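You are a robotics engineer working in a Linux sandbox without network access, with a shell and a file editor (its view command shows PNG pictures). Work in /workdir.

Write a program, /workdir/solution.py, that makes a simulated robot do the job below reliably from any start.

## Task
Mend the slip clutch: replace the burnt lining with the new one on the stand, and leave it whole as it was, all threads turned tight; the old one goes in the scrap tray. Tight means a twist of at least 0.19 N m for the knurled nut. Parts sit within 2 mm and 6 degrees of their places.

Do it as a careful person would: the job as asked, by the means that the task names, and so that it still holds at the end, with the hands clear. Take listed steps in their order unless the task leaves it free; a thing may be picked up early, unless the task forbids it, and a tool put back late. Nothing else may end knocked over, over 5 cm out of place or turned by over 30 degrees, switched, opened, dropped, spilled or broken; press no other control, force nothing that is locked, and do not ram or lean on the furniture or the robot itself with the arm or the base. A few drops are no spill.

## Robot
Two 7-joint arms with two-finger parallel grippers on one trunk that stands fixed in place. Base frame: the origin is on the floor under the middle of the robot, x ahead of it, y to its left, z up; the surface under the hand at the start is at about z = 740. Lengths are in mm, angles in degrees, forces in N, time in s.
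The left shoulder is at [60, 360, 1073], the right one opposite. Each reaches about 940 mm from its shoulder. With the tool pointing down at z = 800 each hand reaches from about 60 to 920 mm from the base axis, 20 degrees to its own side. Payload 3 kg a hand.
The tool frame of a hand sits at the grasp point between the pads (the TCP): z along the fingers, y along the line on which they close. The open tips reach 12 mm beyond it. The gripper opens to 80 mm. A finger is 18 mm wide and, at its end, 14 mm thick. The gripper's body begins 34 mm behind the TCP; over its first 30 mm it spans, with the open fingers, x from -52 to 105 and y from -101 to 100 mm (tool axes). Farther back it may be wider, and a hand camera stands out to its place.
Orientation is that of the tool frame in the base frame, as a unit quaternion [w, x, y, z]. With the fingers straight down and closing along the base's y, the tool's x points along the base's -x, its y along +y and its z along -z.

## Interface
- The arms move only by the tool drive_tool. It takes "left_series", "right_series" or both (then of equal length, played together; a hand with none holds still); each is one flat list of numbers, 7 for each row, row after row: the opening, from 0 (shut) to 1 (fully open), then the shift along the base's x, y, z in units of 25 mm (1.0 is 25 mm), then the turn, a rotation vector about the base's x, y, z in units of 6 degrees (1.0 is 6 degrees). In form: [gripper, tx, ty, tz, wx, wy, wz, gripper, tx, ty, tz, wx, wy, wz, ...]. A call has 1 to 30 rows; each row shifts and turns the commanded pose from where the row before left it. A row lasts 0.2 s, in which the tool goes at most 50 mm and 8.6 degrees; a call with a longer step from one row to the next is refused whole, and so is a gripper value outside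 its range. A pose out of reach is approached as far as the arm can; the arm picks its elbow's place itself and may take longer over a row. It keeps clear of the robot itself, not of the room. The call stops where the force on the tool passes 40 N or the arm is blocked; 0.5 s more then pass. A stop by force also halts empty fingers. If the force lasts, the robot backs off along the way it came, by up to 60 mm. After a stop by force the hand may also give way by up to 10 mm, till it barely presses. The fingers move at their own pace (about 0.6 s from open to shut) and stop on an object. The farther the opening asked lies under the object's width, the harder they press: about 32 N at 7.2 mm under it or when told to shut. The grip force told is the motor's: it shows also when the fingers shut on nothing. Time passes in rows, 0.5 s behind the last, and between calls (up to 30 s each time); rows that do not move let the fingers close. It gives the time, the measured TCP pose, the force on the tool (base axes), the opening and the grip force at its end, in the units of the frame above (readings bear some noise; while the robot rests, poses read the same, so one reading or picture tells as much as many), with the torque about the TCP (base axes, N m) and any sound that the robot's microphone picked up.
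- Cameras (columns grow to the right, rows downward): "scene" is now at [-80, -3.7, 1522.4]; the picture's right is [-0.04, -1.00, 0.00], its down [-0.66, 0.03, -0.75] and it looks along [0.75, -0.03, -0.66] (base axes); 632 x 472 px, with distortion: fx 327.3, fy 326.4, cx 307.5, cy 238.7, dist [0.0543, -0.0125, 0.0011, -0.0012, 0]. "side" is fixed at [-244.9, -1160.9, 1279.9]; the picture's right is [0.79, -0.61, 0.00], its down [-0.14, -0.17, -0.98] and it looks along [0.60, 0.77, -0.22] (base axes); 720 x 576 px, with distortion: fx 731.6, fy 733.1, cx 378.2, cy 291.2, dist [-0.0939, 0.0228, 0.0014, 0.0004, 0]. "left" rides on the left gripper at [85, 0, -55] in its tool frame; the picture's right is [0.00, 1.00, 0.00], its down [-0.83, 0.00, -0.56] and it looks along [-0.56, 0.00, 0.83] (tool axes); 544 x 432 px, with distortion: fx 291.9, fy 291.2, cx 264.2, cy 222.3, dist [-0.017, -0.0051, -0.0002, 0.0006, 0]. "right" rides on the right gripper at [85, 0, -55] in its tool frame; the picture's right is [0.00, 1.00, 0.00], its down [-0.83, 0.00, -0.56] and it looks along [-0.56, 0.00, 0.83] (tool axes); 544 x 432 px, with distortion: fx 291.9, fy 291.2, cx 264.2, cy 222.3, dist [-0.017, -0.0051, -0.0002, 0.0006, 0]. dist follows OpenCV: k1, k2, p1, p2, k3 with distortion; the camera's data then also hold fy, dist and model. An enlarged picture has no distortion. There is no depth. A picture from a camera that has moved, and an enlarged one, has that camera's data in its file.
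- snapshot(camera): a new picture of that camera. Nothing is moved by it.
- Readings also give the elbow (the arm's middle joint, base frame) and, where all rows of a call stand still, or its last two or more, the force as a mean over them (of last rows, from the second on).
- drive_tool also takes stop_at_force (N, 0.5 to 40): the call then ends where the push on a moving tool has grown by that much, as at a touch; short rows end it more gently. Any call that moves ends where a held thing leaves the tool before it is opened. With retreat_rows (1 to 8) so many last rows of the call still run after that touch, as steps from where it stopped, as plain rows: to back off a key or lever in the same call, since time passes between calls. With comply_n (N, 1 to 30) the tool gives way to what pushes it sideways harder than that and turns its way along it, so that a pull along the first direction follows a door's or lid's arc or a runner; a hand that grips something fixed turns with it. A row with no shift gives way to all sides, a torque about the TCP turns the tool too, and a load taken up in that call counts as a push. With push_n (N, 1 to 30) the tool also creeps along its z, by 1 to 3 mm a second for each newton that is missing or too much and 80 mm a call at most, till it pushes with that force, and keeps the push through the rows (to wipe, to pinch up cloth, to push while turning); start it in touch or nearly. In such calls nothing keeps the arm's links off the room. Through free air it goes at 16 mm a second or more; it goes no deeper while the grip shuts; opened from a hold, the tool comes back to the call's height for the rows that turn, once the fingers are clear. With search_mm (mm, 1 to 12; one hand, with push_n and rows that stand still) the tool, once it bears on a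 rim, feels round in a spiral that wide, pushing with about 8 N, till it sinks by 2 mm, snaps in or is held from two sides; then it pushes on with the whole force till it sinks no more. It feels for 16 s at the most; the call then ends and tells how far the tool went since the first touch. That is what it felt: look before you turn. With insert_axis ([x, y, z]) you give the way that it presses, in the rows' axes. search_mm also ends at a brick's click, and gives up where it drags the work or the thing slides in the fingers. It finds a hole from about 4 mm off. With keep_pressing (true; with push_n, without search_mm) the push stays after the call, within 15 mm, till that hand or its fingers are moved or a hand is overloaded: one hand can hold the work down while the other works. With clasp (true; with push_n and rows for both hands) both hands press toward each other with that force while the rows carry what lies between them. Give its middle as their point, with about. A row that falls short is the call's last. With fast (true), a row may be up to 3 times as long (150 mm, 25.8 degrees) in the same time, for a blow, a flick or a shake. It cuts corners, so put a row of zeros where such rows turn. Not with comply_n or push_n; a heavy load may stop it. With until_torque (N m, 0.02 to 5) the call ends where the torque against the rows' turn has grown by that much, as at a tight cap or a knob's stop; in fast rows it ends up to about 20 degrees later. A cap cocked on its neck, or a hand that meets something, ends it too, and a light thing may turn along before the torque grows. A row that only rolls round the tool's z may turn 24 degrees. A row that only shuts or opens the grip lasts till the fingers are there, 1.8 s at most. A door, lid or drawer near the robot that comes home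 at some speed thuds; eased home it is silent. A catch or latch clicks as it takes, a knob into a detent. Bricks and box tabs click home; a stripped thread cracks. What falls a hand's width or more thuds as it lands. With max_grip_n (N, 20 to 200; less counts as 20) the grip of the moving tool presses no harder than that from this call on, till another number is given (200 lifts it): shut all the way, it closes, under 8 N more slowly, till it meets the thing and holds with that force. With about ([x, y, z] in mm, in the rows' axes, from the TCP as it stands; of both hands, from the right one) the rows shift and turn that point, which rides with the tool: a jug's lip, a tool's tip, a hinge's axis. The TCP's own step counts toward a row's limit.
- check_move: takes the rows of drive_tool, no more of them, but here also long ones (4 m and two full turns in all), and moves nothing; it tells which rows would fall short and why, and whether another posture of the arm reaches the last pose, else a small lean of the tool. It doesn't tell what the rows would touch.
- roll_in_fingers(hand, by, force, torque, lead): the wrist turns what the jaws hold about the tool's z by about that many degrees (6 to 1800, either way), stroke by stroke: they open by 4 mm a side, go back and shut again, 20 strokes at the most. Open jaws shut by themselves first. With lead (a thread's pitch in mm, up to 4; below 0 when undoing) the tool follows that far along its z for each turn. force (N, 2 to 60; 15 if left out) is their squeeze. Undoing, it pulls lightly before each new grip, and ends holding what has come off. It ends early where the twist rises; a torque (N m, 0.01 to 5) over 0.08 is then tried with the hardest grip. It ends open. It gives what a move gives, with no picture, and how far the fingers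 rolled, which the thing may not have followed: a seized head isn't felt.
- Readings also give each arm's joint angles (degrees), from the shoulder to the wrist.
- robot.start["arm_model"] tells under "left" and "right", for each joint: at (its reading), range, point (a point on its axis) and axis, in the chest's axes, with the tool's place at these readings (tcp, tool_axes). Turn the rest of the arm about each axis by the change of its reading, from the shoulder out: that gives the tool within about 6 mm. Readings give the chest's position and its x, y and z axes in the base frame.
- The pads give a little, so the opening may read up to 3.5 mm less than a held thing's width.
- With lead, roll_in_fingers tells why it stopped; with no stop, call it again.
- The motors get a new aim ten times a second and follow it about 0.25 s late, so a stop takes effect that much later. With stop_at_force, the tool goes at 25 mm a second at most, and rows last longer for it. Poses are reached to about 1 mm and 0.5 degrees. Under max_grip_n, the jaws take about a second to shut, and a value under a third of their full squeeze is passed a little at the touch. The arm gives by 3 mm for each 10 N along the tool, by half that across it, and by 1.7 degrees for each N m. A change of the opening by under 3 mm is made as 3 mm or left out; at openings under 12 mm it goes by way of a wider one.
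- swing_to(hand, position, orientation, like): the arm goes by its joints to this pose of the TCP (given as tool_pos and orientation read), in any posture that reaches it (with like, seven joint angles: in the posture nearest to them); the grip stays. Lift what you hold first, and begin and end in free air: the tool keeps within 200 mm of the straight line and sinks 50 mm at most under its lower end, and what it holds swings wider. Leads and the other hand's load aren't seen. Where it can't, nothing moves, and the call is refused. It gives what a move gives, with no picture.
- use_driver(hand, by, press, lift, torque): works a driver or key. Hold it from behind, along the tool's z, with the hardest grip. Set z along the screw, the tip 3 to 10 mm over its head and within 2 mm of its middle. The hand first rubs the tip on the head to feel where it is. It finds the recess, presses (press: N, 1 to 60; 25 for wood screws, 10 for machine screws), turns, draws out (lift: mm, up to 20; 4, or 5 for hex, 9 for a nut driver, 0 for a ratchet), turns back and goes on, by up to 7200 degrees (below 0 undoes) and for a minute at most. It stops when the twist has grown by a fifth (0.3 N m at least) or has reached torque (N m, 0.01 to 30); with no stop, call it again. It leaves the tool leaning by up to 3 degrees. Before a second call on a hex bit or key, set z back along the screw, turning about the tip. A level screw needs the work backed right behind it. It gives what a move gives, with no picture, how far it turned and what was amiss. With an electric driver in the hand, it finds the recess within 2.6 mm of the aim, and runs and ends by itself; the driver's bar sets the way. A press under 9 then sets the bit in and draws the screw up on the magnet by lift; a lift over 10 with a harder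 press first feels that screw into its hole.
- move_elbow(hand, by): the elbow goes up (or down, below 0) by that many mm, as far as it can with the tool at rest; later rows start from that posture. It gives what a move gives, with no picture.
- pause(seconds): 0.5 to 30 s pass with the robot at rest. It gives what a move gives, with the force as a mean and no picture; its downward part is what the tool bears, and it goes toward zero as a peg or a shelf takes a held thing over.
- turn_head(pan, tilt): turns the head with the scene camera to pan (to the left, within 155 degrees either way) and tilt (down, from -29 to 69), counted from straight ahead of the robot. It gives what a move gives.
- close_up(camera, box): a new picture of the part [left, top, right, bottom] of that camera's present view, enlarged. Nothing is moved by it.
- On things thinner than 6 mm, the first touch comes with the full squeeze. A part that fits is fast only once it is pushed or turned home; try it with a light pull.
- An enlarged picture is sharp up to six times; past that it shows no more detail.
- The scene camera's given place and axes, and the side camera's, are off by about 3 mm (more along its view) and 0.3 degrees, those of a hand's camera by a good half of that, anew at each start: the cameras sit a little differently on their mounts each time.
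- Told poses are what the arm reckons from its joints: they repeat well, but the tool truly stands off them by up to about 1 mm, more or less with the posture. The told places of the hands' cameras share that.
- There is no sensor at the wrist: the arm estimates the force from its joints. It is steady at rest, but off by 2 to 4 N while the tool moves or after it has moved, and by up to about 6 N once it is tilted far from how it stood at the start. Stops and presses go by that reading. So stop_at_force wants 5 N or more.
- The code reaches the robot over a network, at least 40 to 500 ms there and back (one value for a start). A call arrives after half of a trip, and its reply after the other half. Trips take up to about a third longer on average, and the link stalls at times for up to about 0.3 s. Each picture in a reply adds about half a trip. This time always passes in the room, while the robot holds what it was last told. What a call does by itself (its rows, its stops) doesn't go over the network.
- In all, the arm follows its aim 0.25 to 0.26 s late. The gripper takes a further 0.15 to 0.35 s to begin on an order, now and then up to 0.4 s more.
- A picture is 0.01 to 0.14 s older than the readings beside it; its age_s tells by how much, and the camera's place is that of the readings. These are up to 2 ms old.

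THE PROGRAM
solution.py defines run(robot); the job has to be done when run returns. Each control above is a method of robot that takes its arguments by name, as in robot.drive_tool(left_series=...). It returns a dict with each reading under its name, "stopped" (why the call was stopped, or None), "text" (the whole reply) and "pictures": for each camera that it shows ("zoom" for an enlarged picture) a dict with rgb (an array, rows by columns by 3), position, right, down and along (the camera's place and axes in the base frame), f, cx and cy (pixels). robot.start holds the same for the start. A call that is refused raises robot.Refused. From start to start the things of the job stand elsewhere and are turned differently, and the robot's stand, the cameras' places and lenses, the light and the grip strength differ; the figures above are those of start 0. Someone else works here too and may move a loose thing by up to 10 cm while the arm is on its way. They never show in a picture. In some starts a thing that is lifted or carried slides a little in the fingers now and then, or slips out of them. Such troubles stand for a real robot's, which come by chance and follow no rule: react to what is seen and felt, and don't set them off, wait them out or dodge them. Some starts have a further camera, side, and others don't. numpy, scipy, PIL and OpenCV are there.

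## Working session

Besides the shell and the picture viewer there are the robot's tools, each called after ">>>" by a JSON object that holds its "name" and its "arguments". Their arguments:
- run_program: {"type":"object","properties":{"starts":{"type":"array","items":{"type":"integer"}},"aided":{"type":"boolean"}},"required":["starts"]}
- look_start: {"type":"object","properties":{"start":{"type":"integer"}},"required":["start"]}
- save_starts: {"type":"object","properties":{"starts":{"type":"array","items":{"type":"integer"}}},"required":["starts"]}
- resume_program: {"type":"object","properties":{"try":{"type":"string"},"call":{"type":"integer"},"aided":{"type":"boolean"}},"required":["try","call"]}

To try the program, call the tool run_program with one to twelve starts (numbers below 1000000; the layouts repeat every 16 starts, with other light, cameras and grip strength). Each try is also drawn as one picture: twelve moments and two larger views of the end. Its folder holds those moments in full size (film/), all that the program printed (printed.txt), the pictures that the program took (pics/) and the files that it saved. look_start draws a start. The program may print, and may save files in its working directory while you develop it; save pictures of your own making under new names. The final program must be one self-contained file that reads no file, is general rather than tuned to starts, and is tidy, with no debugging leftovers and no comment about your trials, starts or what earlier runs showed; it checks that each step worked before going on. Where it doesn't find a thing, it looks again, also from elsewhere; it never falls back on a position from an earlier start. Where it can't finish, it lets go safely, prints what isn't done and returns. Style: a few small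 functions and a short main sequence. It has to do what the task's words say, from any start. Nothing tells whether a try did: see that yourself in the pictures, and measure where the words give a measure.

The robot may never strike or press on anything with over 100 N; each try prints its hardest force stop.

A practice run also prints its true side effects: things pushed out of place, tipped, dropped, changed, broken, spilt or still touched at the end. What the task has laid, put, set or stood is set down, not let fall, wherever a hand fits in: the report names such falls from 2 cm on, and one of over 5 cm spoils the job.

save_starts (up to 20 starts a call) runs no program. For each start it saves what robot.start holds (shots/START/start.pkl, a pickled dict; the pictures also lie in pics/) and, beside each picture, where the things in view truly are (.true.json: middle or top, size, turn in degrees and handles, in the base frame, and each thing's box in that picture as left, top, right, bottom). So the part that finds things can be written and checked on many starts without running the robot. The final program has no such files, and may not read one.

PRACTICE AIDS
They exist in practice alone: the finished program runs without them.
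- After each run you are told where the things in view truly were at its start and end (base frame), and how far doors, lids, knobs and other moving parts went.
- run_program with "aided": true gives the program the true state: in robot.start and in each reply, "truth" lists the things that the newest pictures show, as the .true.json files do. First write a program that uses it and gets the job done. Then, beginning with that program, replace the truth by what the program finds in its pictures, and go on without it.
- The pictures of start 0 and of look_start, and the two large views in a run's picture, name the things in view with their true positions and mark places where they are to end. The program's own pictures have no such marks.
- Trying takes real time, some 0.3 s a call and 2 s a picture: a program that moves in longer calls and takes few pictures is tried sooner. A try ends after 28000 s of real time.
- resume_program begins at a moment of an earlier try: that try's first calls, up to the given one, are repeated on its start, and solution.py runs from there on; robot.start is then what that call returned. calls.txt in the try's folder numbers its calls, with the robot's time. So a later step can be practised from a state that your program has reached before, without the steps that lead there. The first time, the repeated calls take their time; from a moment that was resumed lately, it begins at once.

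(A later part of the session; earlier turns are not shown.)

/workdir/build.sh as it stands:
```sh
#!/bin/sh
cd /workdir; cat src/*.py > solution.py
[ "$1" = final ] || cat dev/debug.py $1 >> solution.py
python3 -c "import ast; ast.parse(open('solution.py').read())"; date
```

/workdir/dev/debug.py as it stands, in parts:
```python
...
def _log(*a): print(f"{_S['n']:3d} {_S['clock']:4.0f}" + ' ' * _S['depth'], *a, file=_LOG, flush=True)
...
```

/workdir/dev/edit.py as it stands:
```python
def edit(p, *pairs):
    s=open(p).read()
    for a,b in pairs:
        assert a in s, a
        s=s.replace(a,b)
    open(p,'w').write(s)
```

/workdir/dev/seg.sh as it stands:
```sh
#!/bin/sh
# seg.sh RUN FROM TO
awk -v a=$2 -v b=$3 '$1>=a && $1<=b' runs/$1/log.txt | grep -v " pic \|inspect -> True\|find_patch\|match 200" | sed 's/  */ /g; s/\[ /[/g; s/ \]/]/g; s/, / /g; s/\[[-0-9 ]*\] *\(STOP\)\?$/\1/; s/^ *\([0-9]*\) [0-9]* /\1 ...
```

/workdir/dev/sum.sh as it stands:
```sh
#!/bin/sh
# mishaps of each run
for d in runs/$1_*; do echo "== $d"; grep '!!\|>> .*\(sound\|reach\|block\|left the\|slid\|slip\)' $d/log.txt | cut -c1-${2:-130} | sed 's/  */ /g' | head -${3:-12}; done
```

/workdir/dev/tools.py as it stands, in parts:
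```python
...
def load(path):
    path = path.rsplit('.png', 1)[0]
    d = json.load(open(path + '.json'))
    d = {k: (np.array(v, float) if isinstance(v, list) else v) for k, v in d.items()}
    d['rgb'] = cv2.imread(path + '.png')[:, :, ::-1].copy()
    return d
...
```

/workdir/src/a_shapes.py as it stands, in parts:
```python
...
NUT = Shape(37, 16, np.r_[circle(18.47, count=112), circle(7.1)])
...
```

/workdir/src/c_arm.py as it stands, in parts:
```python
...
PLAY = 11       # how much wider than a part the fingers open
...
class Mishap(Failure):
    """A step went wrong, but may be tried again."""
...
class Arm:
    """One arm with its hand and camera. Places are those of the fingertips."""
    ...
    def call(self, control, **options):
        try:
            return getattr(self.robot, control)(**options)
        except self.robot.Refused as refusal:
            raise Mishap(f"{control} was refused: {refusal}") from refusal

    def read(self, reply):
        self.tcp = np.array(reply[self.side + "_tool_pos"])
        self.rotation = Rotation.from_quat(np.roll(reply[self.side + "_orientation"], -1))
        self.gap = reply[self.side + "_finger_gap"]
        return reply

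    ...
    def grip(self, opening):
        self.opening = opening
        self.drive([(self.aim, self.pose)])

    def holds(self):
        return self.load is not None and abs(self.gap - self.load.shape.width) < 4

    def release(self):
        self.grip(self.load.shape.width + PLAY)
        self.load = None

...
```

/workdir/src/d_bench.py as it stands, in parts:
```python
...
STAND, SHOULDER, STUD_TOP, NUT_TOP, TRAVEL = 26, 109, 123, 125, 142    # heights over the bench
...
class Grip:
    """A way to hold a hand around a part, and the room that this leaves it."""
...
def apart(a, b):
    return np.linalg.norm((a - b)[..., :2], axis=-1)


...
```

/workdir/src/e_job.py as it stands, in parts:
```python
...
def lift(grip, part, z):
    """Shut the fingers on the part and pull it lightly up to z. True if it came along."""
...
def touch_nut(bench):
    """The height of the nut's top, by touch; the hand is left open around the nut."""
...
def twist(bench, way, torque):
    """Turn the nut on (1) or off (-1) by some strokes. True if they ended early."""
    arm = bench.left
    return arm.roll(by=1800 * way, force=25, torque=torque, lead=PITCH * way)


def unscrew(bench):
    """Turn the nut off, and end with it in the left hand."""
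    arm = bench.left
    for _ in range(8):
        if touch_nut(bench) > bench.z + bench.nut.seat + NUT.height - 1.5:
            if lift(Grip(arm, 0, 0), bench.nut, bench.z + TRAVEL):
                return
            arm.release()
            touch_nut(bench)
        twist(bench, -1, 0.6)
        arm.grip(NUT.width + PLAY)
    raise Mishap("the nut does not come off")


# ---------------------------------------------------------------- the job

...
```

```bash
cd /workdir && awk '$1>=57 && $1<=63' runs/018_start0/log.txt | grep " \. \|>>" | sed 's/  */ /g' | cut -c1-190; for d in runs/018_*; do grep -B1 "come off" $d/log.txt | grep " \. " | sed 's/  */ /g' | cut -c1-150; done
```

```text
 57 253 . l [789.3 149.2 865.1] (0,0) gap 47.6 f [-0.2, -0.2, 1.2] [ -2 55 29 68 -27 63 -152] 
 58 278 . l [790. 149.4 871.4] (-90,0) gap 37.1 f [0.4, -1.1, -1.1] [ 26 52 -15 68 14 61 100] STOP
 58 278 >> ['fingers rolled: -450.0', 'strokes: 3', 'stopped: it has come off its thread and is still held']
 59 280 . l [790.2 149.5 872. ] (-90,0) gap 47.9 f [-0.3, -0.9, -0.1] [ 26 52 -15 68 14 61 100] 
 60 281 . l [789.7 149.5 882.7] (-90,0) gap 47.9 f [0.0, -1.1, 0.4] [ 26 51 -15 68 14 62 100] 
 61 287 . l [789.5 149.2 886.6] (63,0) gap 47.9 f [-0.3, 0.3, 0.7] [ 3 51 20 69 -17 63 -94] 
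 62 290 . l [788.8 148.7 887.5] (0,0) gap 47.9 f [-0.7, -0.8, 0.6] [ -3 54 29 68 -26 65 -152] 
 63 291 . l [789. 148.8 887.8] (0,0) gap 0.0 f [-0.6, -0.4, 0.8] [ -3 54 29 68 -26 65 -152] 
 58 278 . l [790. 149.4 871.4] (-90,0) gap 37.1 f [0.4, -1.1, -1.1] [ 26 52 -15 68 14 61 100] STOP
 58 260 . l [790.2 101.1 869.5] (-90,0) gap 37.0 f [-0.9, -0.6, -2.1] [ 28 56 -15 61 14 64 104] STOP
 58 269 . l [789.9 201.4 871.2] (-80,0) gap 37.0 f [0.1, -0.1, -0.9] [ 25 50 -18 74 16 59 105] STOP
 98 418 . l [789.3 200.9 871.9] (-80,0) gap 37.2 f [0.2, 1.2, -1.6] [ 25 49 -18 74 16 59 105] STOP
 58 258 . l [789.7 99.3 870.3] (-90,0) gap 36.9 f [0.8, 0.6, -1.3] [ 29 56 -15 62 14 64 104] STOP
 58 302 . l [789.9 100.8 871.9] (-90,0) gap 37.2 f [0.2, 0.3, -2.0] [ 28 56 -14 61 12 64 104] STOP
 58 290 . l [789.8 50.6 871. ] (-100,0) gap 37.2 f [-0.6, 0.7, -1.8] [ 28 62 -11 50 11 69 100] STOP
 66 322 . l [790.1 99.9 870.5] (-90,0) gap 37.0 f [0.8, 0.6, -0.5] [ 28 56 -14 61 13 65 105] STOP
 58 272 . l [790.3 50.8 870.5] (-100,0) gap 37.0 f [-0.1, -0.4, -0.9] [ 29 61 -11 51 11 68 99] STOP
```

```bash
cd /workdir && python3 - <<'E'
import sys; sys.path.insert(0,'dev')
from edit import edit
s=open('src/e_job.py').read()
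a=s.index('def unscrew('); b=s.index('# ---------------------------------------------------------------- the job')
s=s[:a]+'''def pull_nut(bench):
    """Try the nut with a light pull. True if it came off; else the fingers open again."""
    free = lift(Grip(bench.left, 0, 0), bench.nut, bench.z + TRAVEL)
    if not free:
        bench.left.release()
    return free


def unscrew(bench):
    """Turn the nut off, and end with it in the left hand."""
    for _ in range(10):
        if touch_nut(bench) > bench.z + bench.nut.seat + NUT.height - 1.5 and pull_nut(bench):
            return
        twist(bench, -1, 0.6)
        if bench.left.gap < NUT.width + 3 and pull_nut(bench):
            return
        bench.left.grip(NUT.width + PLAY)
    raise Mishap("the nut does not come off")


'''+s[b:]
open('src/e_job.py','w').write(s)
E
./build.sh
```

```text
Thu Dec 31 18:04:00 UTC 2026
```

>>> {"name": "run_program", "arguments": {"starts": [16,17,18,19,20,21,22,23,24,25,26,30], "aided": true}}

```text
start 16: the program ran to its end; ended at 1237 s after 413 calls; force stops 0; side effects: none; picture: runs/019_start16/film.png
truly, at the start (base frame, mm): lining middle [803.0, 31.0, 769.0], turned -83.0 degrees; clutch sprocket middle [790.0, 150.0, 800.0], turned -90.0 degrees; lining middle [790.0, 150.0, 807.0], turned -90.0 degrees; pressure plate middle [790.0, 150.0, 814.0], turned -90.0 degrees; clutch spring middle [790.0, 150.0, 830.0], turned -90.0 degrees; keyed washer middle [790.0, 150.0, 845.0], turned -90.0 degrees; knurled nut middle [790.0, 150.0, 857.0], turned -90.0 degrees; burnt lining middle [790.0, 150.0, 793.0], turned -90.0 degrees; scrap tray top [680.0, -110.0, 744.0], turned -90.0 degrees; scrap tray middle [680.0, -110.0, 760.0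], turned -90.0 degrees; ribbed board middle [760.0, 380.0, 747.0], turned -90.0 degrees; stand middle [803.0, 31.0, 757.0], turned -83.0 degrees
truly, at the end (base frame, mm): lining middle [790.0, 151.0, 793.0], turned -84.0 degrees; clutch sprocket middle [790.0, 150.0, 800.0], turned -90.0 degrees; lining middle [790.0, 150.0, 807.0], turned -88.0 degrees; pressure plate middle [790.0, 150.0, 814.0], turned -90.0 degrees; clutch spring middle [790.0, 150.0, 830.0], turned -90.0 degrees; keyed washer middle [790.0, 151.0, 845.0], turned -90.0 degrees; knurled nut middle [790.0, 150.0, 857.0], turned 105.0 degrees; burnt lining middle [680.0, -111.0, 747.0], turned -131.0 degrees; scrap tray top [680.0, -110.0, 744.0], turned -90.0 degrees; ribbed board middle [760.0, 380.0, 747.0], turned -90.0 degrees; scrap tray middle [680.0, -110.0, 760.0], turned -90.0 degrees

start 17: the program ran to its end; ended at 1218 s after 394 calls; force stops 0; side effects: none; picture: runs/019_start17/film.png
truly, at the start (base frame, mm): lining middle [849.0, -31.0, 769.0], turned -57.0 degrees; clutch sprocket middle [790.0, 150.0, 800.0], turned -90.0 degrees; lining middle [790.0, 150.0, 807.0], turned -90.0 degrees; pressure plate middle [790.0, 150.0, 814.0], turned -90.0 degrees; clutch spring middle [790.0, 150.0, 830.0], turned -90.0 degrees; keyed washer middle [790.0, 150.0, 845.0], turned -90.0 degrees; knurled nut middle [790.0, 150.0, 857.0], turned -90.0 degrees; burnt lining middle [790.0, 150.0, 793.0], turned -90.0 degrees; scrap tray top [680.0, -110.0, 744.0], turned -90.0 degrees; ribbed board middle [760.0, 380.0, 747.0], turned -90.0 degrees; scrap tray middle [680.0, -110.0, 760.0], turned -90.0 degrees
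truly, at the end (base frame, mm): lining middle [790.0, 150.0, 793.0], turned -34.0 degrees; clutch sprocket middle [790.0, 150.0, 800.0], turned -90.0 degrees; lining middle [790.0, 150.0, 807.0], turned -90.0 degrees; pressure plate middle [790.0, 150.0, 814.0], turned -90.0 degrees; clutch spring middle [790.0, 150.0, 830.0], turned -89.0 degrees; keyed washer middle [790.0, 150.0, 845.0], turned -90.0 degrees; knurled nut middle [790.0, 150.0, 857.0], turned 107.0 degrees; burnt lining middle [679.0, -109.0, 747.0], turned -132.0 degrees; scrap tray top [680.0, -110.0, 744.0], turned -90.0 degrees; ribbed board middle [760.0, 380.0, 747.0], turned -90.0 degrees; scrap tray middle [680.0, -110.0, 760.0], turned -90.0 degrees

start 18: the program ran to its end; ended at 1179 s after 386 calls; force stops 0; side effects: none; picture: runs/019_start18/film.png
truly, at the start (base frame, mm): lining middle [762.0, -13.0, 769.0], turned -91.0 degrees; clutch sprocket middle [790.0, 100.0, 800.0], turned -90.0 degrees; lining middle [790.0, 100.0, 807.0], turned -90.0 degrees; pressure plate middle [790.0, 100.0, 814.0], turned -90.0 degrees; clutch spring middle [790.0, 100.0, 830.0], turned -90.0 degrees; keyed washer middle [790.0, 100.0, 845.0], turned -90.0 degrees; knurled nut middle [790.0, 100.0, 857.0], turned -90.0 degrees; burnt lining middle [790.0, 100.0, 793.0], turned -90.0 degrees; scrap tray top [680.0, -160.0, 744.0], turned -90.0 degrees; scrap tray middle [680.0, -160.0, 760.0], turned -90.0 degrees; ribbed board middle [760.0, 330.0, 747.0], turned -90.0 degrees
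truly, at the end (base frame, mm): lining middle [790.0, 100.0, 793.0], turned -91.0 degrees; clutch sprocket middle [790.0, 100.0, 800.0], turned -90.0 degrees; lining middle [790.0, 100.0, 807.0], turned -90.0 degrees; pressure plate middle [790.0, 100.0, 814.0], turned -90.0 degrees; clutch spring middle [790.0, 100.0, 830.0], turned -105.0 degrees; keyed washer middle [790.0, 100.0, 845.0], turned -90.0 degrees; knurled nut middle [790.0, 100.0, 857.0], turned -85.0 degrees; burnt lining middle [680.0, -161.0, 747.0], turned -134.0 degrees; scrap tray top [680.0, -160.0, 744.0], turned -90.0 degrees; ribbed board middle [760.0, 330.0, 747.0], turned -90.0 degrees; scrap tray middle [680.0, -160.0, 760.0], turned -90.0 degrees

start 19: the program ran to its end; ended at 1169 s after 392 calls; force stops 0; side effects: none; picture: runs/019_start19/film.png
truly, at the start (base frame, mm): lining middle [843.0, -59.0, 769.0], turned -97.0 degrees; clutch sprocket middle [790.0, 150.0, 800.0], turned -90.0 degrees; lining middle [790.0, 150.0, 807.0], turned -90.0 degrees; pressure plate middle [790.0, 150.0, 814.0], turned -90.0 degrees; clutch spring middle [790.0, 150.0, 830.0], turned -90.0 degrees; keyed washer middle [790.0, 150.0, 845.0], turned -90.0 degrees; knurled nut middle [790.0, 150.0, 857.0], turned -90.0 degrees; burnt lining middle [790.0, 150.0, 793.0], turned -90.0 degrees; scrap tray top [680.0, -110.0, 744.0], turned -90.0 degrees; scrap tray middle [680.0, -110.0, 760.0], turned -90.0 degrees; ribbed board middle [760.0, 380.0, 747.0], turned -90.0 degrees
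truly, at the end (base frame, mm): lining middle [790.0, 150.0, 793.0], turned -96.0 degrees; clutch sprocket middle [790.0, 150.0, 800.0], turned -90.0 degrees; lining middle [790.0, 150.0, 807.0], turned -90.0 degrees; pressure plate middle [790.0, 150.0, 814.0], turned -90.0 degrees; clutch spring middle [790.0, 149.0, 830.0], turned -89.0 degrees; keyed washer middle [790.0, 150.0, 845.0], turned -90.0 degrees; knurled nut middle [790.0, 150.0, 857.0], turned -74.0 degrees; burnt lining middle [680.0, -109.0, 747.0], turned -132.0 degrees; scrap tray top [680.0, -110.0, 744.0], turned -90.0 degrees; ribbed board middle [760.0, 380.0, 747.0], turned -90.0 degrees; scrap tray middle [680.0, -110.0, 760.0], turned -90.0 degrees

start 20: the program ran to its end; ended at 1310 s after 422 calls; force stops 0; side effects: none; picture: runs/019_start20/film.png
truly, at the start (base frame, mm): lining middle [825.0, -103.0, 769.0], turned -121.0 degrees; clutch sprocket middle [790.0, 150.0, 800.0], turned -90.0 degrees; lining middle [790.0, 150.0, 807.0], turned -90.0 degrees; pressure plate middle [790.0, 150.0, 814.0], turned -90.0 degrees; clutch spring middle [790.0, 150.0, 830.0], turned -90.0 degrees; keyed washer middle [790.0, 150.0, 845.0], turned -90.0 degrees; knurled nut middle [790.0, 150.0, 857.0], turned -90.0 degrees; burnt lining middle [790.0, 150.0, 793.0], turned -90.0 degrees; scrap tray top [680.0, -110.0, 744.0], turned -90.0 degrees; scrap tray middle [680.0, -110.0, 760.0], turned -90.0 degrees
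truly, at the end (base frame, mm): lining middle [790.0, 150.0, 793.0], turned -98.0 degrees; clutch sprocket middle [790.0, 150.0, 800.0], turned -90.0 degrees; lining middle [790.0, 150.0, 807.0], turned -90.0 degrees; pressure plate middle [790.0, 150.0, 814.0], turned -90.0 degrees; clutch spring middle [790.0, 149.0, 830.0], turned -90.0 degrees; keyed washer middle [790.0, 150.0, 845.0], turned -90.0 degrees; knurled nut middle [790.0, 150.0, 857.0], turned -166.0 degrees; burnt lining middle [678.0, -110.0, 747.0], turned -132.0 degrees; scrap tray top [680.0, -110.0, 744.0], turned -90.0 degrees; ribbed board middle [760.0, 380.0, 747.0], turned -90.0 degrees; scrap tray middle [680.0, -110.0, 760.0], turned -90.0 degrees

start 21: the program ran to its end; ended at 1212 s after 390 calls; force stops 0; side effects: none; picture: runs/019_start21/film.png
truly, at the start (base frame, mm): lining middle [907.0, -169.0, 769.0], turned -67.0 degrees; clutch sprocket middle [790.0, 50.0, 800.0], turned -90.0 degrees; lining middle [790.0, 50.0, 807.0], turned -90.0 degrees; pressure plate middle [790.0, 50.0, 814.0], turned -90.0 degrees; clutch spring middle [790.0, 50.0, 830.0], turned -90.0 degrees; keyed washer middle [790.0, 50.0, 845.0], turned -90.0 degrees; knurled nut middle [790.0, 50.0, 857.0], turned -90.0 degrees; burnt lining middle [790.0, 50.0, 793.0], turned -90.0 degrees; scrap tray top [680.0, -210.0, 744.0], turned -90.0 degrees; scrap tray middle [680.0, -210.0, 760.0], turned -90.0 degrees
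truly, at the end (base frame, mm): lining middle [790.0, 50.0, 793.0], turned -47.0 degrees; clutch sprocket middle [790.0, 50.0, 800.0], turned -90.0 degrees; lining middle [790.0, 50.0, 807.0], turned -89.0 degrees; pressure plate middle [790.0, 50.0, 814.0], turned -90.0 degrees; clutch spring middle [790.0, 50.0, 830.0], turned -89.0 degrees; keyed washer middle [790.0, 50.0, 845.0], turned -90.0 degrees; knurled nut middle [790.0, 50.0, 857.0], turned -108.0 degrees; burnt lining middle [680.0, -209.0, 747.0], turned -133.0 degrees; scrap tray top [680.0, -210.0, 744.0], turned -90.0 degrees; ribbed board middle [760.0, 280.0, 747.0], turned -90.0 degrees; scrap tray middle [680.0, -210.0, 760.0], turned -90.0 degrees

start 22: the program ran to its end; ended at 1214 s after 395 calls; force stops 0; side effects: none; picture: runs/019_start22/film.png
truly, at the start (base frame, mm): lining middle [813.0, -24.0, 769.0], turned -101.0 degrees; clutch sprocket middle [790.0, 100.0, 800.0], turned -90.0 degrees; lining middle [790.0, 100.0, 807.0], turned -90.0 degrees; pressure plate middle [790.0, 100.0, 814.0], turned -90.0 degrees; clutch spring middle [790.0, 100.0, 830.0], turned -90.0 degrees; keyed washer middle [790.0, 100.0, 845.0], turned -90.0 degrees; knurled nut middle [790.0, 100.0, 857.0], turned -90.0 degrees; burnt lining middle [790.0, 100.0, 793.0], turned -90.0 degrees; scrap tray top [680.0, -160.0, 744.0], turned -90.0 degrees; scrap tray middle [680.0, -160.0, 760.0], turned -90.0 degrees
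truly, at the end (base frame, mm): lining middle [790.0, 100.0, 793.0], turned -103.0 degrees; clutch sprocket middle [790.0, 100.0, 800.0], turned -90.0 degrees; lining middle [790.0, 100.0, 807.0], turned -88.0 degrees; pressure plate middle [790.0, 100.0, 814.0], turned -90.0 degrees; clutch spring middle [790.0, 99.0, 830.0], turned -90.0 degrees; keyed washer middle [790.0, 100.0, 845.0], turned -90.0 degrees; knurled nut middle [790.0, 100.0, 857.0], turned 95.0 degrees; burnt lining middle [679.0, -161.0, 747.0], turned -132.0 degrees; scrap tray top [680.0, -160.0, 744.0], turned -90.0 degrees; ribbed board middle [760.0, 330.0, 747.0], turned -90.0 degrees; scrap tray middle [680.0, -160.0, 760.0], turned -90.0 degrees

start 23: the program ran to its end; ended at 1382 s after 422 calls; force stops 0; side effects: none; picture: runs/019_start23/film.png
truly, at the start (base frame, mm): lining middle [809.0, -127.0, 769.0], turned -76.0 degrees; clutch sprocket middle [790.0, 50.0, 800.0], turned -90.0 degrees; lining middle [790.0, 50.0, 807.0], turned -90.0 degrees; pressure plate middle [790.0, 50.0, 814.0], turned -90.0 degrees; clutch spring middle [790.0, 50.0, 830.0], turned -90.0 degrees; keyed washer middle [790.0, 50.0, 845.0], turned -90.0 degrees; knurled nut middle [790.0, 50.0, 857.0], turned -90.0 degrees; burnt lining middle [790.0, 50.0, 793.0], turned -90.0 degrees; scrap tray top [680.0, -210.0, 744.0], turned -90.0 degrees; scrap tray middle [680.0, -210.0, 760.0], turned -90.0 degrees; ribbed board middle [760.0, 280.0, 747.0], turned -90.0 degrees
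truly, at the end (base frame, mm): lining middle [790.0, 50.0, 793.0], turned -64.0 degrees; clutch sprocket middle [790.0, 50.0, 800.0], turned -90.0 degrees; lining middle [790.0, 50.0, 807.0], turned -90.0 degrees; pressure plate middle [790.0, 50.0, 814.0], turned -90.0 degrees; clutch spring middle [790.0, 50.0, 830.0], turned -90.0 degrees; keyed washer middle [790.0, 50.0, 845.0], turned -89.0 degrees; knurled nut middle [790.0, 50.0, 857.0], turned -108.0 degrees; burnt lining middle [681.0, -209.0, 747.0], turned -157.0 degrees; scrap tray top [680.0, -210.0, 744.0], turned -90.0 degrees; ribbed board middle [760.0, 280.0, 747.0], turned -90.0 degrees; scrap tray middle [680.0, -210.0, 760.0], turned -90.0 degrees; stand middle [809.0, -127.0, 757.0], turned -76.0 degrees

start 24: the program ran to its end; ended at 1191 s after 413 calls; force stops 0; side effects: none; picture: runs/019_start24/film.png
truly, at the start (base frame, mm): lining middle [821.0, -55.0, 769.0], turned -98.0 degrees; clutch sprocket middle [790.0, 150.0, 800.0], turned -90.0 degrees; lining middle [790.0, 150.0, 807.0], turned -90.0 degrees; pressure plate middle [790.0, 150.0, 814.0], turned -90.0 degrees; clutch spring middle [790.0, 150.0, 830.0], turned -90.0 degrees; keyed washer middle [790.0, 150.0, 845.0], turned -90.0 degrees; knurled nut middle [790.0, 150.0, 857.0], turned -90.0 degrees; burnt lining middle [790.0, 150.0, 793.0], turned -90.0 degrees; scrap tray top [680.0, -110.0, 744.0], turned -90.0 degrees; scrap tray middle [680.0, -110.0, 760.0], turned -90.0 degrees; stand middle [821.0, -55.0, 757.0], turned -98.0 degrees
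truly, at the end (base frame, mm): lining middle [790.0, 150.0, 793.0], turned -84.0 degrees; clutch sprocket middle [790.0, 150.0, 800.0], turned -90.0 degrees; lining middle [790.0, 150.0, 807.0], turned -89.0 degrees; pressure plate middle [790.0, 150.0, 814.0], turned -90.0 degrees; clutch spring middle [790.0, 150.0, 830.0], turned -90.0 degrees; keyed washer middle [790.0, 150.0, 845.0], turned -90.0 degrees; knurled nut middle [790.0, 150.0, 857.0], turned 95.0 degrees; burnt lining middle [680.0, -110.0, 747.0], turned -131.0 degrees; scrap tray top [680.0, -110.0, 744.0], turned -90.0 degrees; ribbed board middle [760.0, 380.0, 747.0], turned -90.0 degrees; scrap tray middle [680.0, -110.0, 760.0], turned -90.0 degrees

start 25: the program ran to its end; ended at 1275 s after 398 calls; force stops 0; side effects: none; picture: runs/019_start25/film.png
truly, at the start (base frame, mm): lining middle [814.0, -74.0, 769.0], turned -103.0 degrees; clutch sprocket middle [790.0, 150.0, 800.0], turned -90.0 degrees; lining middle [790.0, 150.0, 807.0], turned -90.0 degrees; pressure plate middle [790.0, 150.0, 814.0], turned -90.0 degrees; clutch spring middle [790.0, 150.0, 830.0], turned -90.0 degrees; keyed washer middle [790.0, 150.0, 845.0], turned -90.0 degrees; knurled nut middle [790.0, 150.0, 857.0], turned -90.0 degrees; burnt lining middle [790.0, 150.0, 793.0], turned -90.0 degrees; scrap tray top [680.0, -110.0, 744.0], turned -90.0 degrees; scrap tray middle [680.0, -110.0, 760.0], turned -90.0 degrees; ribbed board middle [760.0, 380.0, 747.0], turned -90.0 degrees; stand middle [814.0, -74.0, 757.0], turned -103.0 degrees
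truly, at the end (base frame, mm): lining middle [790.0, 150.0, 793.0], turned -93.0 degrees; clutch sprocket middle [790.0, 150.0, 800.0], turned -90.0 degrees; lining middle [790.0, 150.0, 807.0], turned -90.0 degrees; pressure plate middle [790.0, 150.0, 814.0], turned -90.0 degrees; clutch spring middle [790.0, 150.0, 830.0], turned -90.0 degrees; keyed washer middle [790.0, 150.0, 845.0], turned -90.0 degrees; knurled nut middle [790.0, 150.0, 857.0], turned -164.0 degrees; burnt lining middle [679.0, -110.0, 747.0], turned -131.0 degrees; scrap tray top [680.0, -110.0, 744.0], turned -90.0 degrees; ribbed board middle [760.0, 380.0, 747.0], turned -90.0 degrees; scrap tray middle [680.0, -110.0, 760.0], turned -90.0 degrees; slip clutch leaflet middle [973.0, 228.0, 873.0], turned -90.0 degrees

start 26: the program ran to its end; ended at 1277 s after 420 calls; force stops 0; side effects: none; picture: runs/019_start26/film.png
truly, at the start (base frame, mm): lining middle [791.0, -23.0, 769.0], turned -90.0 degrees; clutch sprocket middle [790.0, 100.0, 800.0], turned -90.0 degrees; lining middle [790.0, 100.0, 807.0], turned -90.0 degrees; pressure plate middle [790.0, 100.0, 814.0], turned -90.0 degrees; clutch spring middle [790.0, 100.0, 830.0], turned -90.0 degrees; keyed washer middle [790.0, 100.0, 845.0], turned -90.0 degrees; knurled nut middle [790.0, 100.0, 857.0], turned -90.0 degrees; burnt lining middle [790.0, 100.0, 793.0], turned -90.0 degrees; scrap tray top [680.0, -160.0, 744.0], turned -90.0 degrees; scrap tray middle [680.0, -160.0, 760.0], turned -90.0 degrees; stand middle [791.0, -23.0, 757.0], turned -90.0 degrees; ribbed board middle [760.0, 330.0, 747.0], turned -90.0 degrees
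truly, at the end (base frame, mm): lining middle [790.0, 100.0, 793.0], turned -82.0 degrees; clutch sprocket middle [790.0, 100.0, 800.0], turned -90.0 degrees; lining middle [790.0, 100.0, 807.0], turned -90.0 degrees; pressure plate middle [790.0, 100.0, 814.0], turned -90.0 degrees; clutch spring middle [790.0, 100.0, 830.0], turned -84.0 degrees; keyed washer middle [790.0, 101.0, 845.0], turned -90.0 degrees; knurled nut middle [790.0, 100.0, 857.0], turned -85.0 degrees; burnt lining middle [681.0, -158.0, 747.0], turned -135.0 degrees; scrap tray top [680.0, -160.0, 744.0], turned -90.0 degrees; ribbed board middle [760.0, 330.0, 747.0], turned -90.0 degrees; scrap tray middle [680.0, -160.0, 760.0], turned -90.0 degrees

start 30: the program ran to its end; ended at 1178 s after 405 calls; force stops 0; side effects: none; picture: runs/019_start30/film.png
truly, at the start (base frame, mm): lining middle [832.0, -137.0, 769.0], turned -105.0 degrees; clutch sprocket middle [790.0, 100.0, 800.0], turned -90.0 degrees; lining middle [790.0, 100.0, 807.0], turned -90.0 degrees; pressure plate middle [790.0, 100.0, 814.0], turned -90.0 degrees; clutch spring middle [790.0, 100.0, 830.0], turned -90.0 degrees; keyed washer middle [790.0, 100.0, 845.0], turned -90.0 degrees; knurled nut middle [790.0, 100.0, 857.0], turned -90.0 degrees; burnt lining middle [790.0, 100.0, 793.0], turned -90.0 degrees; scrap tray top [680.0, -160.0, 744.0], turned -90.0 degrees; ribbed board middle [760.0, 330.0, 747.0], turned -90.0 degrees; scrap tray middle [680.0, -160.0, 760.0], turned -90.0 degrees
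truly, at the end (base frame, mm): lining middle [790.0, 100.0, 793.0], turned -87.0 degrees; clutch sprocket middle [790.0, 100.0, 800.0], turned -90.0 degrees; lining middle [790.0, 100.0, 807.0], turned -90.0 degrees; pressure plate middle [790.0, 100.0, 814.0], turned -90.0 degrees; clutch spring middle [790.0, 100.0, 830.0], turned -90.0 degrees; keyed washer middle [790.0, 100.0, 845.0], turned -90.0 degrees; knurled nut middle [790.0, 100.0, 857.0], turned 95.0 degrees; burnt lining middle [678.0, -161.0, 747.0], turned -133.0 degrees; scrap tray top [680.0, -160.0, 744.0], turned -90.0 degrees; ribbed board middle [761.0, 330.0, 747.0], turned -90.0 degrees; scrap tray middle [680.0, -160.0, 760.0], turned -90.0 degrees; stand middle [832.0, -137.0, 757.0], turned -105.0 degrees
```

```bash
cd /workdir; cp -r src dev/src_v2; dev/sum.sh 019 170 10 | grep -B1 -v "^=="; cat runs/019_*/printed.txt | head; cat > dev/nut.sh <<'E'
#!/bin/sh
for d in runs/$1_*; do echo -n "${d#runs/*_}: "; grep "touch_nut ->\|fingers rolled" $d/log.txt | sed "s/.*touch_nut -> 8//; s/.*fingers rolled: \([-0-9]*\).0', 'strokes: \([0-9]*\)'/[\1/; s/, 'stopped: it has come.*/ OFF]/; s/, 'stopped: the twist.*/ TW]/" | xargs | cut -c1-260; done
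E
chmod +x dev/nut.sh; dev/nut.sh 019
```

```text
== runs/019_start16
323 885 >> ['stopped in row 5 (left hand): the held thing left the tool; the commanded pose is now the measured one']
323 885 !! Mishap('the left hand could not rise')
== runs/019_start17
135 471 >> ['stopped in row 9 (left hand): the held thing left the tool; the commanded pose is now the measured one']
135 471 !! Mishap('the sprocket is not in the fingers')
== runs/019_start18
276 783 !! Mishap('the spring is not where it was')
--
== runs/019_start20
187 653 !! Mishap('the burnt lining does not lie where it was put')
221 724 !! Mishap('the new lining is not where it was')
--
== runs/019_start22
215 673 >> ['stopped in row 5 (left hand): the held thing left the tool; the commanded pose is now the measured one']
215 673 !! Mishap('the left hand could not rise')
== runs/019_start23
173 610 >> ['heard: thud', 'stopped in row 4 (right hand): the held thing left the tool; the commanded pose is now the measured one']
173 610 !! Mishap('the right hand did not get over [ 681. -210.]')
== runs/019_start24
210 619 >> ['stopped in row 5 (left hand): the held thing left the tool; the commanded pose is now the measured one']
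210 619 !! Mishap('the left hand could not rise')
--
== runs/019_start26
 87 353 >> ['heard: thud', 'stopped in row 6 (left hand): the held thing left the tool; the commanded pose is now the measured one']
 87 353 !! Mishap('the left hand did not get over [807. 290.]')
307 863 >> ['stopped in row 4 (left hand): the held thing left the tool; the commanded pose is now the measured one']
307 863 !! Mishap('the left hand could not rise')
== runs/019_start30
156 501 >> ['stopped in row 1 (left hand): the held thing left the tool; the commanded pose is now the measured one']
156 501 !! Mishap('the burnt lining is not in the fingers')
start16: 66.0 66.2 [-1000] 70.8 [-990] 75.7 [-270 OFF] 76.6 [940] 71.9 [940] 67.5 [285 TW] 66.0 [1 TW]
start17: 65.0 65.1 [-1000] 69.9 [-990] 74.6 [-270 OFF] 75.6 [940] 70.8 [940] 66.2 [288 TW] 65.0 [1 TW]
start18: 65.0 65.1 [-990] 69.7 [-990] 74.8 [-450 OFF] 75.5 [940] 70.9 [940] 66.5 [285 TW] 65.0 [17 TW]
start19: 65.3 65.3 [-1000] 70.0 [-990] 74.9 [-450 OFF] 75.8 [940] 71.1 [940] 66.8 [288 TW] 65.3 [21 TW]
start20: 64.9 64.8 [-1000] 69.8 [-990] 74.9 [-990] 75.5 75.6 [940] 70.8 [940] 66.5 [285 TW] 64.9 [1 TW]
start21: 64.9 64.9 [-980] 69.7 [-980] 74.6 [-440 OFF] 75.4 [940] 70.9 [940] 66.4 [285 TW] 64.9 [17 TW]
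start22: 65.3 65.4 [-990] 70.0 [-990] 74.7 [-630 OFF] 75.6 [940] 71.2 [940] 66.6 [285 TW] 65.1 [17 TW]
start23: 65.3 65.1 [-980] 70.0 [-980] 74.9 [-440 OFF] 75.8 [940] 71.1 [940] 66.6 [322 TW] 65.3 [17 TW]
start24: 65.1 65.0 [-1000] 69.7 [-990] 74.7 [-270 OFF] 75.6 [940] 71.0 [940] 66.3 [285 TW] 64.7 [17 TW]
start25: 64.8 64.8 [-1000] 69.7 [-990] 74.6 [-990] 75.3 75.2 [940] 70.9 [940] 66.3 [285 TW] 65.0 [21 TW]
start26: 65.6 65.6 [-990] 70.3 [-990] 75.2 [-450 OFF] 75.8 [940] 71.6 [940] 66.9 [274 TW] 65.5 [17 TW]
start30: 64.8 64.8 [-990] 69.8 [-990] 74.7 [-270 OFF] 75.6 [940] 70.9 [940] 66.3 [285 TW] 65.0 [17 TW]
```

```bash
cd /workdir && dev/seg.sh 019_start16 320 326 110; echo; dev/seg.sh 019_start17 133 138 110; echo; dev/seg.sh 019_start22 213 217 110; echo; dev/seg.sh 019_start24 208 212 110; echo; dev/seg.sh 019_start26 85 89 110; dev/seg.sh 019_start26 305 309 110; echo; dev/seg.sh 019_start30 153 158 110
```

```text
320 . l [806.6 401.4 756.4] (38,45) gap 50.0 f [-1.9 0.6 1.3] 
321 . l [806.4 401.5 756.5] (38,45) gap 38.5 f [-2.0 0.6 1.0] 
321 T knurled nut (806.0 463.0 763.0) 144.0 0
322 . l [806.4 401.4 776.3] (38,45) gap 38.5 f [-0.3 0.9 0.2] 
322 T keyed washer (806.0 401.0 778.0) -78.0 0
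323 . l [805.9 401.2 873.5] (38,45) gap 0.0 f [0.3 1.3 -0.6] STOP
323 >> ['stopped in row 5 (left hand): the held thing left the tool; the commanded pose is now the measured on
323 T keyed washer (807.0 402.0 758.0) -71.0 0
323 !! Mishap('the left hand could not rise')
323 RECOVER keyed washer
324 . l [806. 401. 873.5] (38,45) gap 0.0 f [0.4 1.2 -0.6] 
325 . l [806. 401. 873.5] (38,45) gap 49.7 f [0.4 1.2 -0.6] 
326 . l [806.1 400.8 882.4] (38,45) gap 49.7 f [-0.2 1.2 -0.7] 

133 . l [789.5 150.8 795.6] (26,45) gap 71.3 f [1.4 0.6 -0.8] 
134 . l [789.3 150.2 795.2] (26,45) gap 59.4 f [2.2 -1.4 -1.3] 
135 . l [790.1 150. 818.1] (26,45) gap 21.8 f [0.0 0.6 -0.7] STOP
135 >> ['stopped in row 9 (left hand): the held thing left the tool; the commanded pose is now the measured on
135 T clutch sprocket (790.0 150.0 800.0) -89.0 0
135 T burnt lining (790.0 150.0 793.0) -91.0 0
135 !! Mishap('the sprocket is not in the fingers')
135 RECOVER sprocket
136 . l [790.2 150. 818.1] (26,45) gap 21.8 f [1.0 0.4 -0.5] 
137 . l [790.2 150.1 818.1] (26,45) gap 71.3 f [-0.4 0.6 -0.8] 
138 . l [789.7 150.1 882.] (26,45) gap 71.3 f [0.3 1.3 -1.2] 

213 . l [722.2 254. 756.2] (26,45) gap 59.1 f [0.8 0.4 0.4] 
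213 T clutch sprocket (722.0 254.0 759.0) -89.0 0
214 . l [722.3 254.3 775.] (26,45) gap 59.1 f [1.4 -0.2 -2.1] 
214 T clutch sprocket (722.0 255.0 778.0) -89.0 0
215 . l [721.9 253.7 881.7] (26,45) gap 49.4 f [0.8 0.9 0.4] STOP
215 >> ['stopped in row 5 (left hand): the held thing left the tool; the commanded pose is now the measured on
215 T clutch sprocket (721.0 254.0 759.0) -90.0 0
215 !! Mishap('the left hand could not rise')
215 RECOVER sprocket
216 . l [722.1 254.1 881.2] (26,45) gap 0.0 f [0.3 1.8 0.6] 
217 . l [722. 254.1 881.2] (26,45) gap 71.0 f [0.4 1.7 0.6] 

208 . l [652.9 151. 741.] (36,45) gap 46.4 f [1.1 0.3 0.9] 
208 T lining (653.0 151.0 743.0) -79.0 0
209 . l [652.1 151.4 760.8] (36,45) gap 46.4 f [0.6 -0.8 -0.1] 
210 . l [651.7 151.6 879.] (36,45) gap 19.9 f [1.4 -0.7 0.6] STOP
210 >> ['stopped in row 5 (left hand): the held thing left the tool; the commanded pose is now the measured on
210 T lining (655.0 153.0 743.0) -75.0 0
210 !! Mishap('the left hand could not rise')
210 RECOVER new lining
211 . l [651.6 151.7 879.] (36,45) gap 0.0 f [1.1 -1.2 0.0] 
212 . l [651.7 151.7 878.9] (36,45) gap 57.6 f [1.1 -1.2 0.1] 

85 . l [790.7 101. 826.6] (26,45) gap 31.2 f [-0.2 1.1 -0.7] 
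86 . l [791.1 101.3 882.] (26,45) gap 31.2 f [0.1 1.1 -0.9] 
86 T clutch spring (791.0 101.0 885.0) -90.0 0
86 PUT left(30,45) room 12 [807. 290.2 755.]
87 . l [806.4 291. 882.3] (29,45) gap 0.0 f [-0.3 0.9 0.7] STOP
87 >> ['heard: thud' 'stopped in row 6 (left hand): the held thing left the tool; the commanded pose is now th
87 T clutch spring (810.0 295.0 767.0) -83.0 0
87 !! Mishap('the left hand did not get over [807. 290.]')
87 RECOVER spring
88 . l [806.5 290.6 882.3] (29,45) gap 0.0 f [0.0 0.8 1.1] 
89 . l [806.5 290.6 882.4] (29,45) gap 42.2 f [0.1 0.9 1.1] 
305 . l [808.2 292.3 763.6] (50,45) gap 31.0 f [-1.7 1.3 0.0] 
306 . l [808. 292.7 784.1] (50,45) gap 31.0 f [-0.3 1.3 -0.6] 
306 T clutch spring (807.0 291.0 787.0) -59.0 0
307 . l [808.4 292.5 873.6] (50,45) gap 21.1 f [-0.9 1.4 0.6] STOP
307 >> ['stopped in row 4 (left hand): the held thing left the tool; the commanded pose is now the measured on
307 T clutch spring (813.0 283.0 767.0) -60.0 0
307 !! Mishap('the left hand could not rise')
307 RECOVER spring
308 . l [808.5 292.6 873.5] (50,45) gap 0.0 f [-0.3 1.0 0.4] 
309 . l [808.5 292.6 873.4] (50,45) gap 42.0 f [-0.2 1.0 0.3] 

153 . l [789.8 99.7 881.3] (26,45) gap 46.2 f [4.9 -1.0 -1.9] 
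153 T burnt lining (790.0 100.0 883.0) -89.0 0
153 meeting_place -> [649.4 119.4 739.8]
153 PUT left(13,45) room 12 [649.4 119.4 739.8]
154 . l [648.7 119.7 881.2] (13,45) gap 46.2 f [3.4 -0.8 -1.1] 
154 T burnt lining (649.0 120.0 883.0) -102.0 0
155 . l [649. 119.5 757.1] (13,45) gap 46.4 f [2.6 -2.5 0.2] 
155 T burnt lining (650.0 120.0 745.0) -101.0 2
156 . l [649.2 119.5 757.1] (13,45) gap 13.1 f [3.7 -2.2 -0.5] STOP
156 >> ['stopped in row 1 (left hand): the held thing left the tool; the commanded pose is now the measured on
156 T burnt lining (650.0 120.0 743.0) -102.0 0
156 !! Mishap('the burnt lining is not in the fingers')
156 RECOVER burnt lining
157 . l [649.1 119.4 757.2] (13,45) gap 0.0 f [3.7 -2.2 -0.5] 
158 . l [649.1 119.4 757.2] (13,45) gap 58.3 f [3.6 -2.2 -0.5] 
```

```bash
cd /workdir && cat > dev/x_drop.py <<'E'

import random as _rnd
_rng = _rnd.Random()
_drive = Arm.drive
_P = dict(p=0.4, last=None)
def _dropdrive(self, path, **o):
    if self.load and self.holds() and not o and apart(path[-1][0], self.aim) > 60:
        go = _P['last'] is not self.load and _rng.random() < _P['p']
        if go:
            _P['last'] = self.load
            k = _rng.randint(0, len(path) - 1)
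            series, aim, pose = [], self.aim, self.pose
            rows = [(aim, pose)] * 2 + path[:k + 2]
            for i, (a, p) in enumerate(rows):
                series += np.r_[(self.load.shape.width + 6) / 80 * (i >= k), np.round(a - aim, 1) / 25, (p * pose.inv()).as_rotvec(degrees=True) / 6].tolist(); aim, pose = a, p
            self.read(self.call('drive_tool', **{self.side + '_series': series})); self.aim, self.pose = self.tcp, pose
            self.call('pause', seconds=3)
            r = self.call('snapshot', camera='scene')
            _log('!! DROP', self.load.name, k, len(path))
            return False
    return _drive(self, path, **o)
Arm.drive = _dropdrive
_run0 = _run
def _run(robot):
    _rng.seed(int(robot.start['left_tool_pos'][0] * 10)); _run0(robot)
E
./build.sh dev/x_drop.py
```

```text
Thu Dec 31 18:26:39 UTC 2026
```

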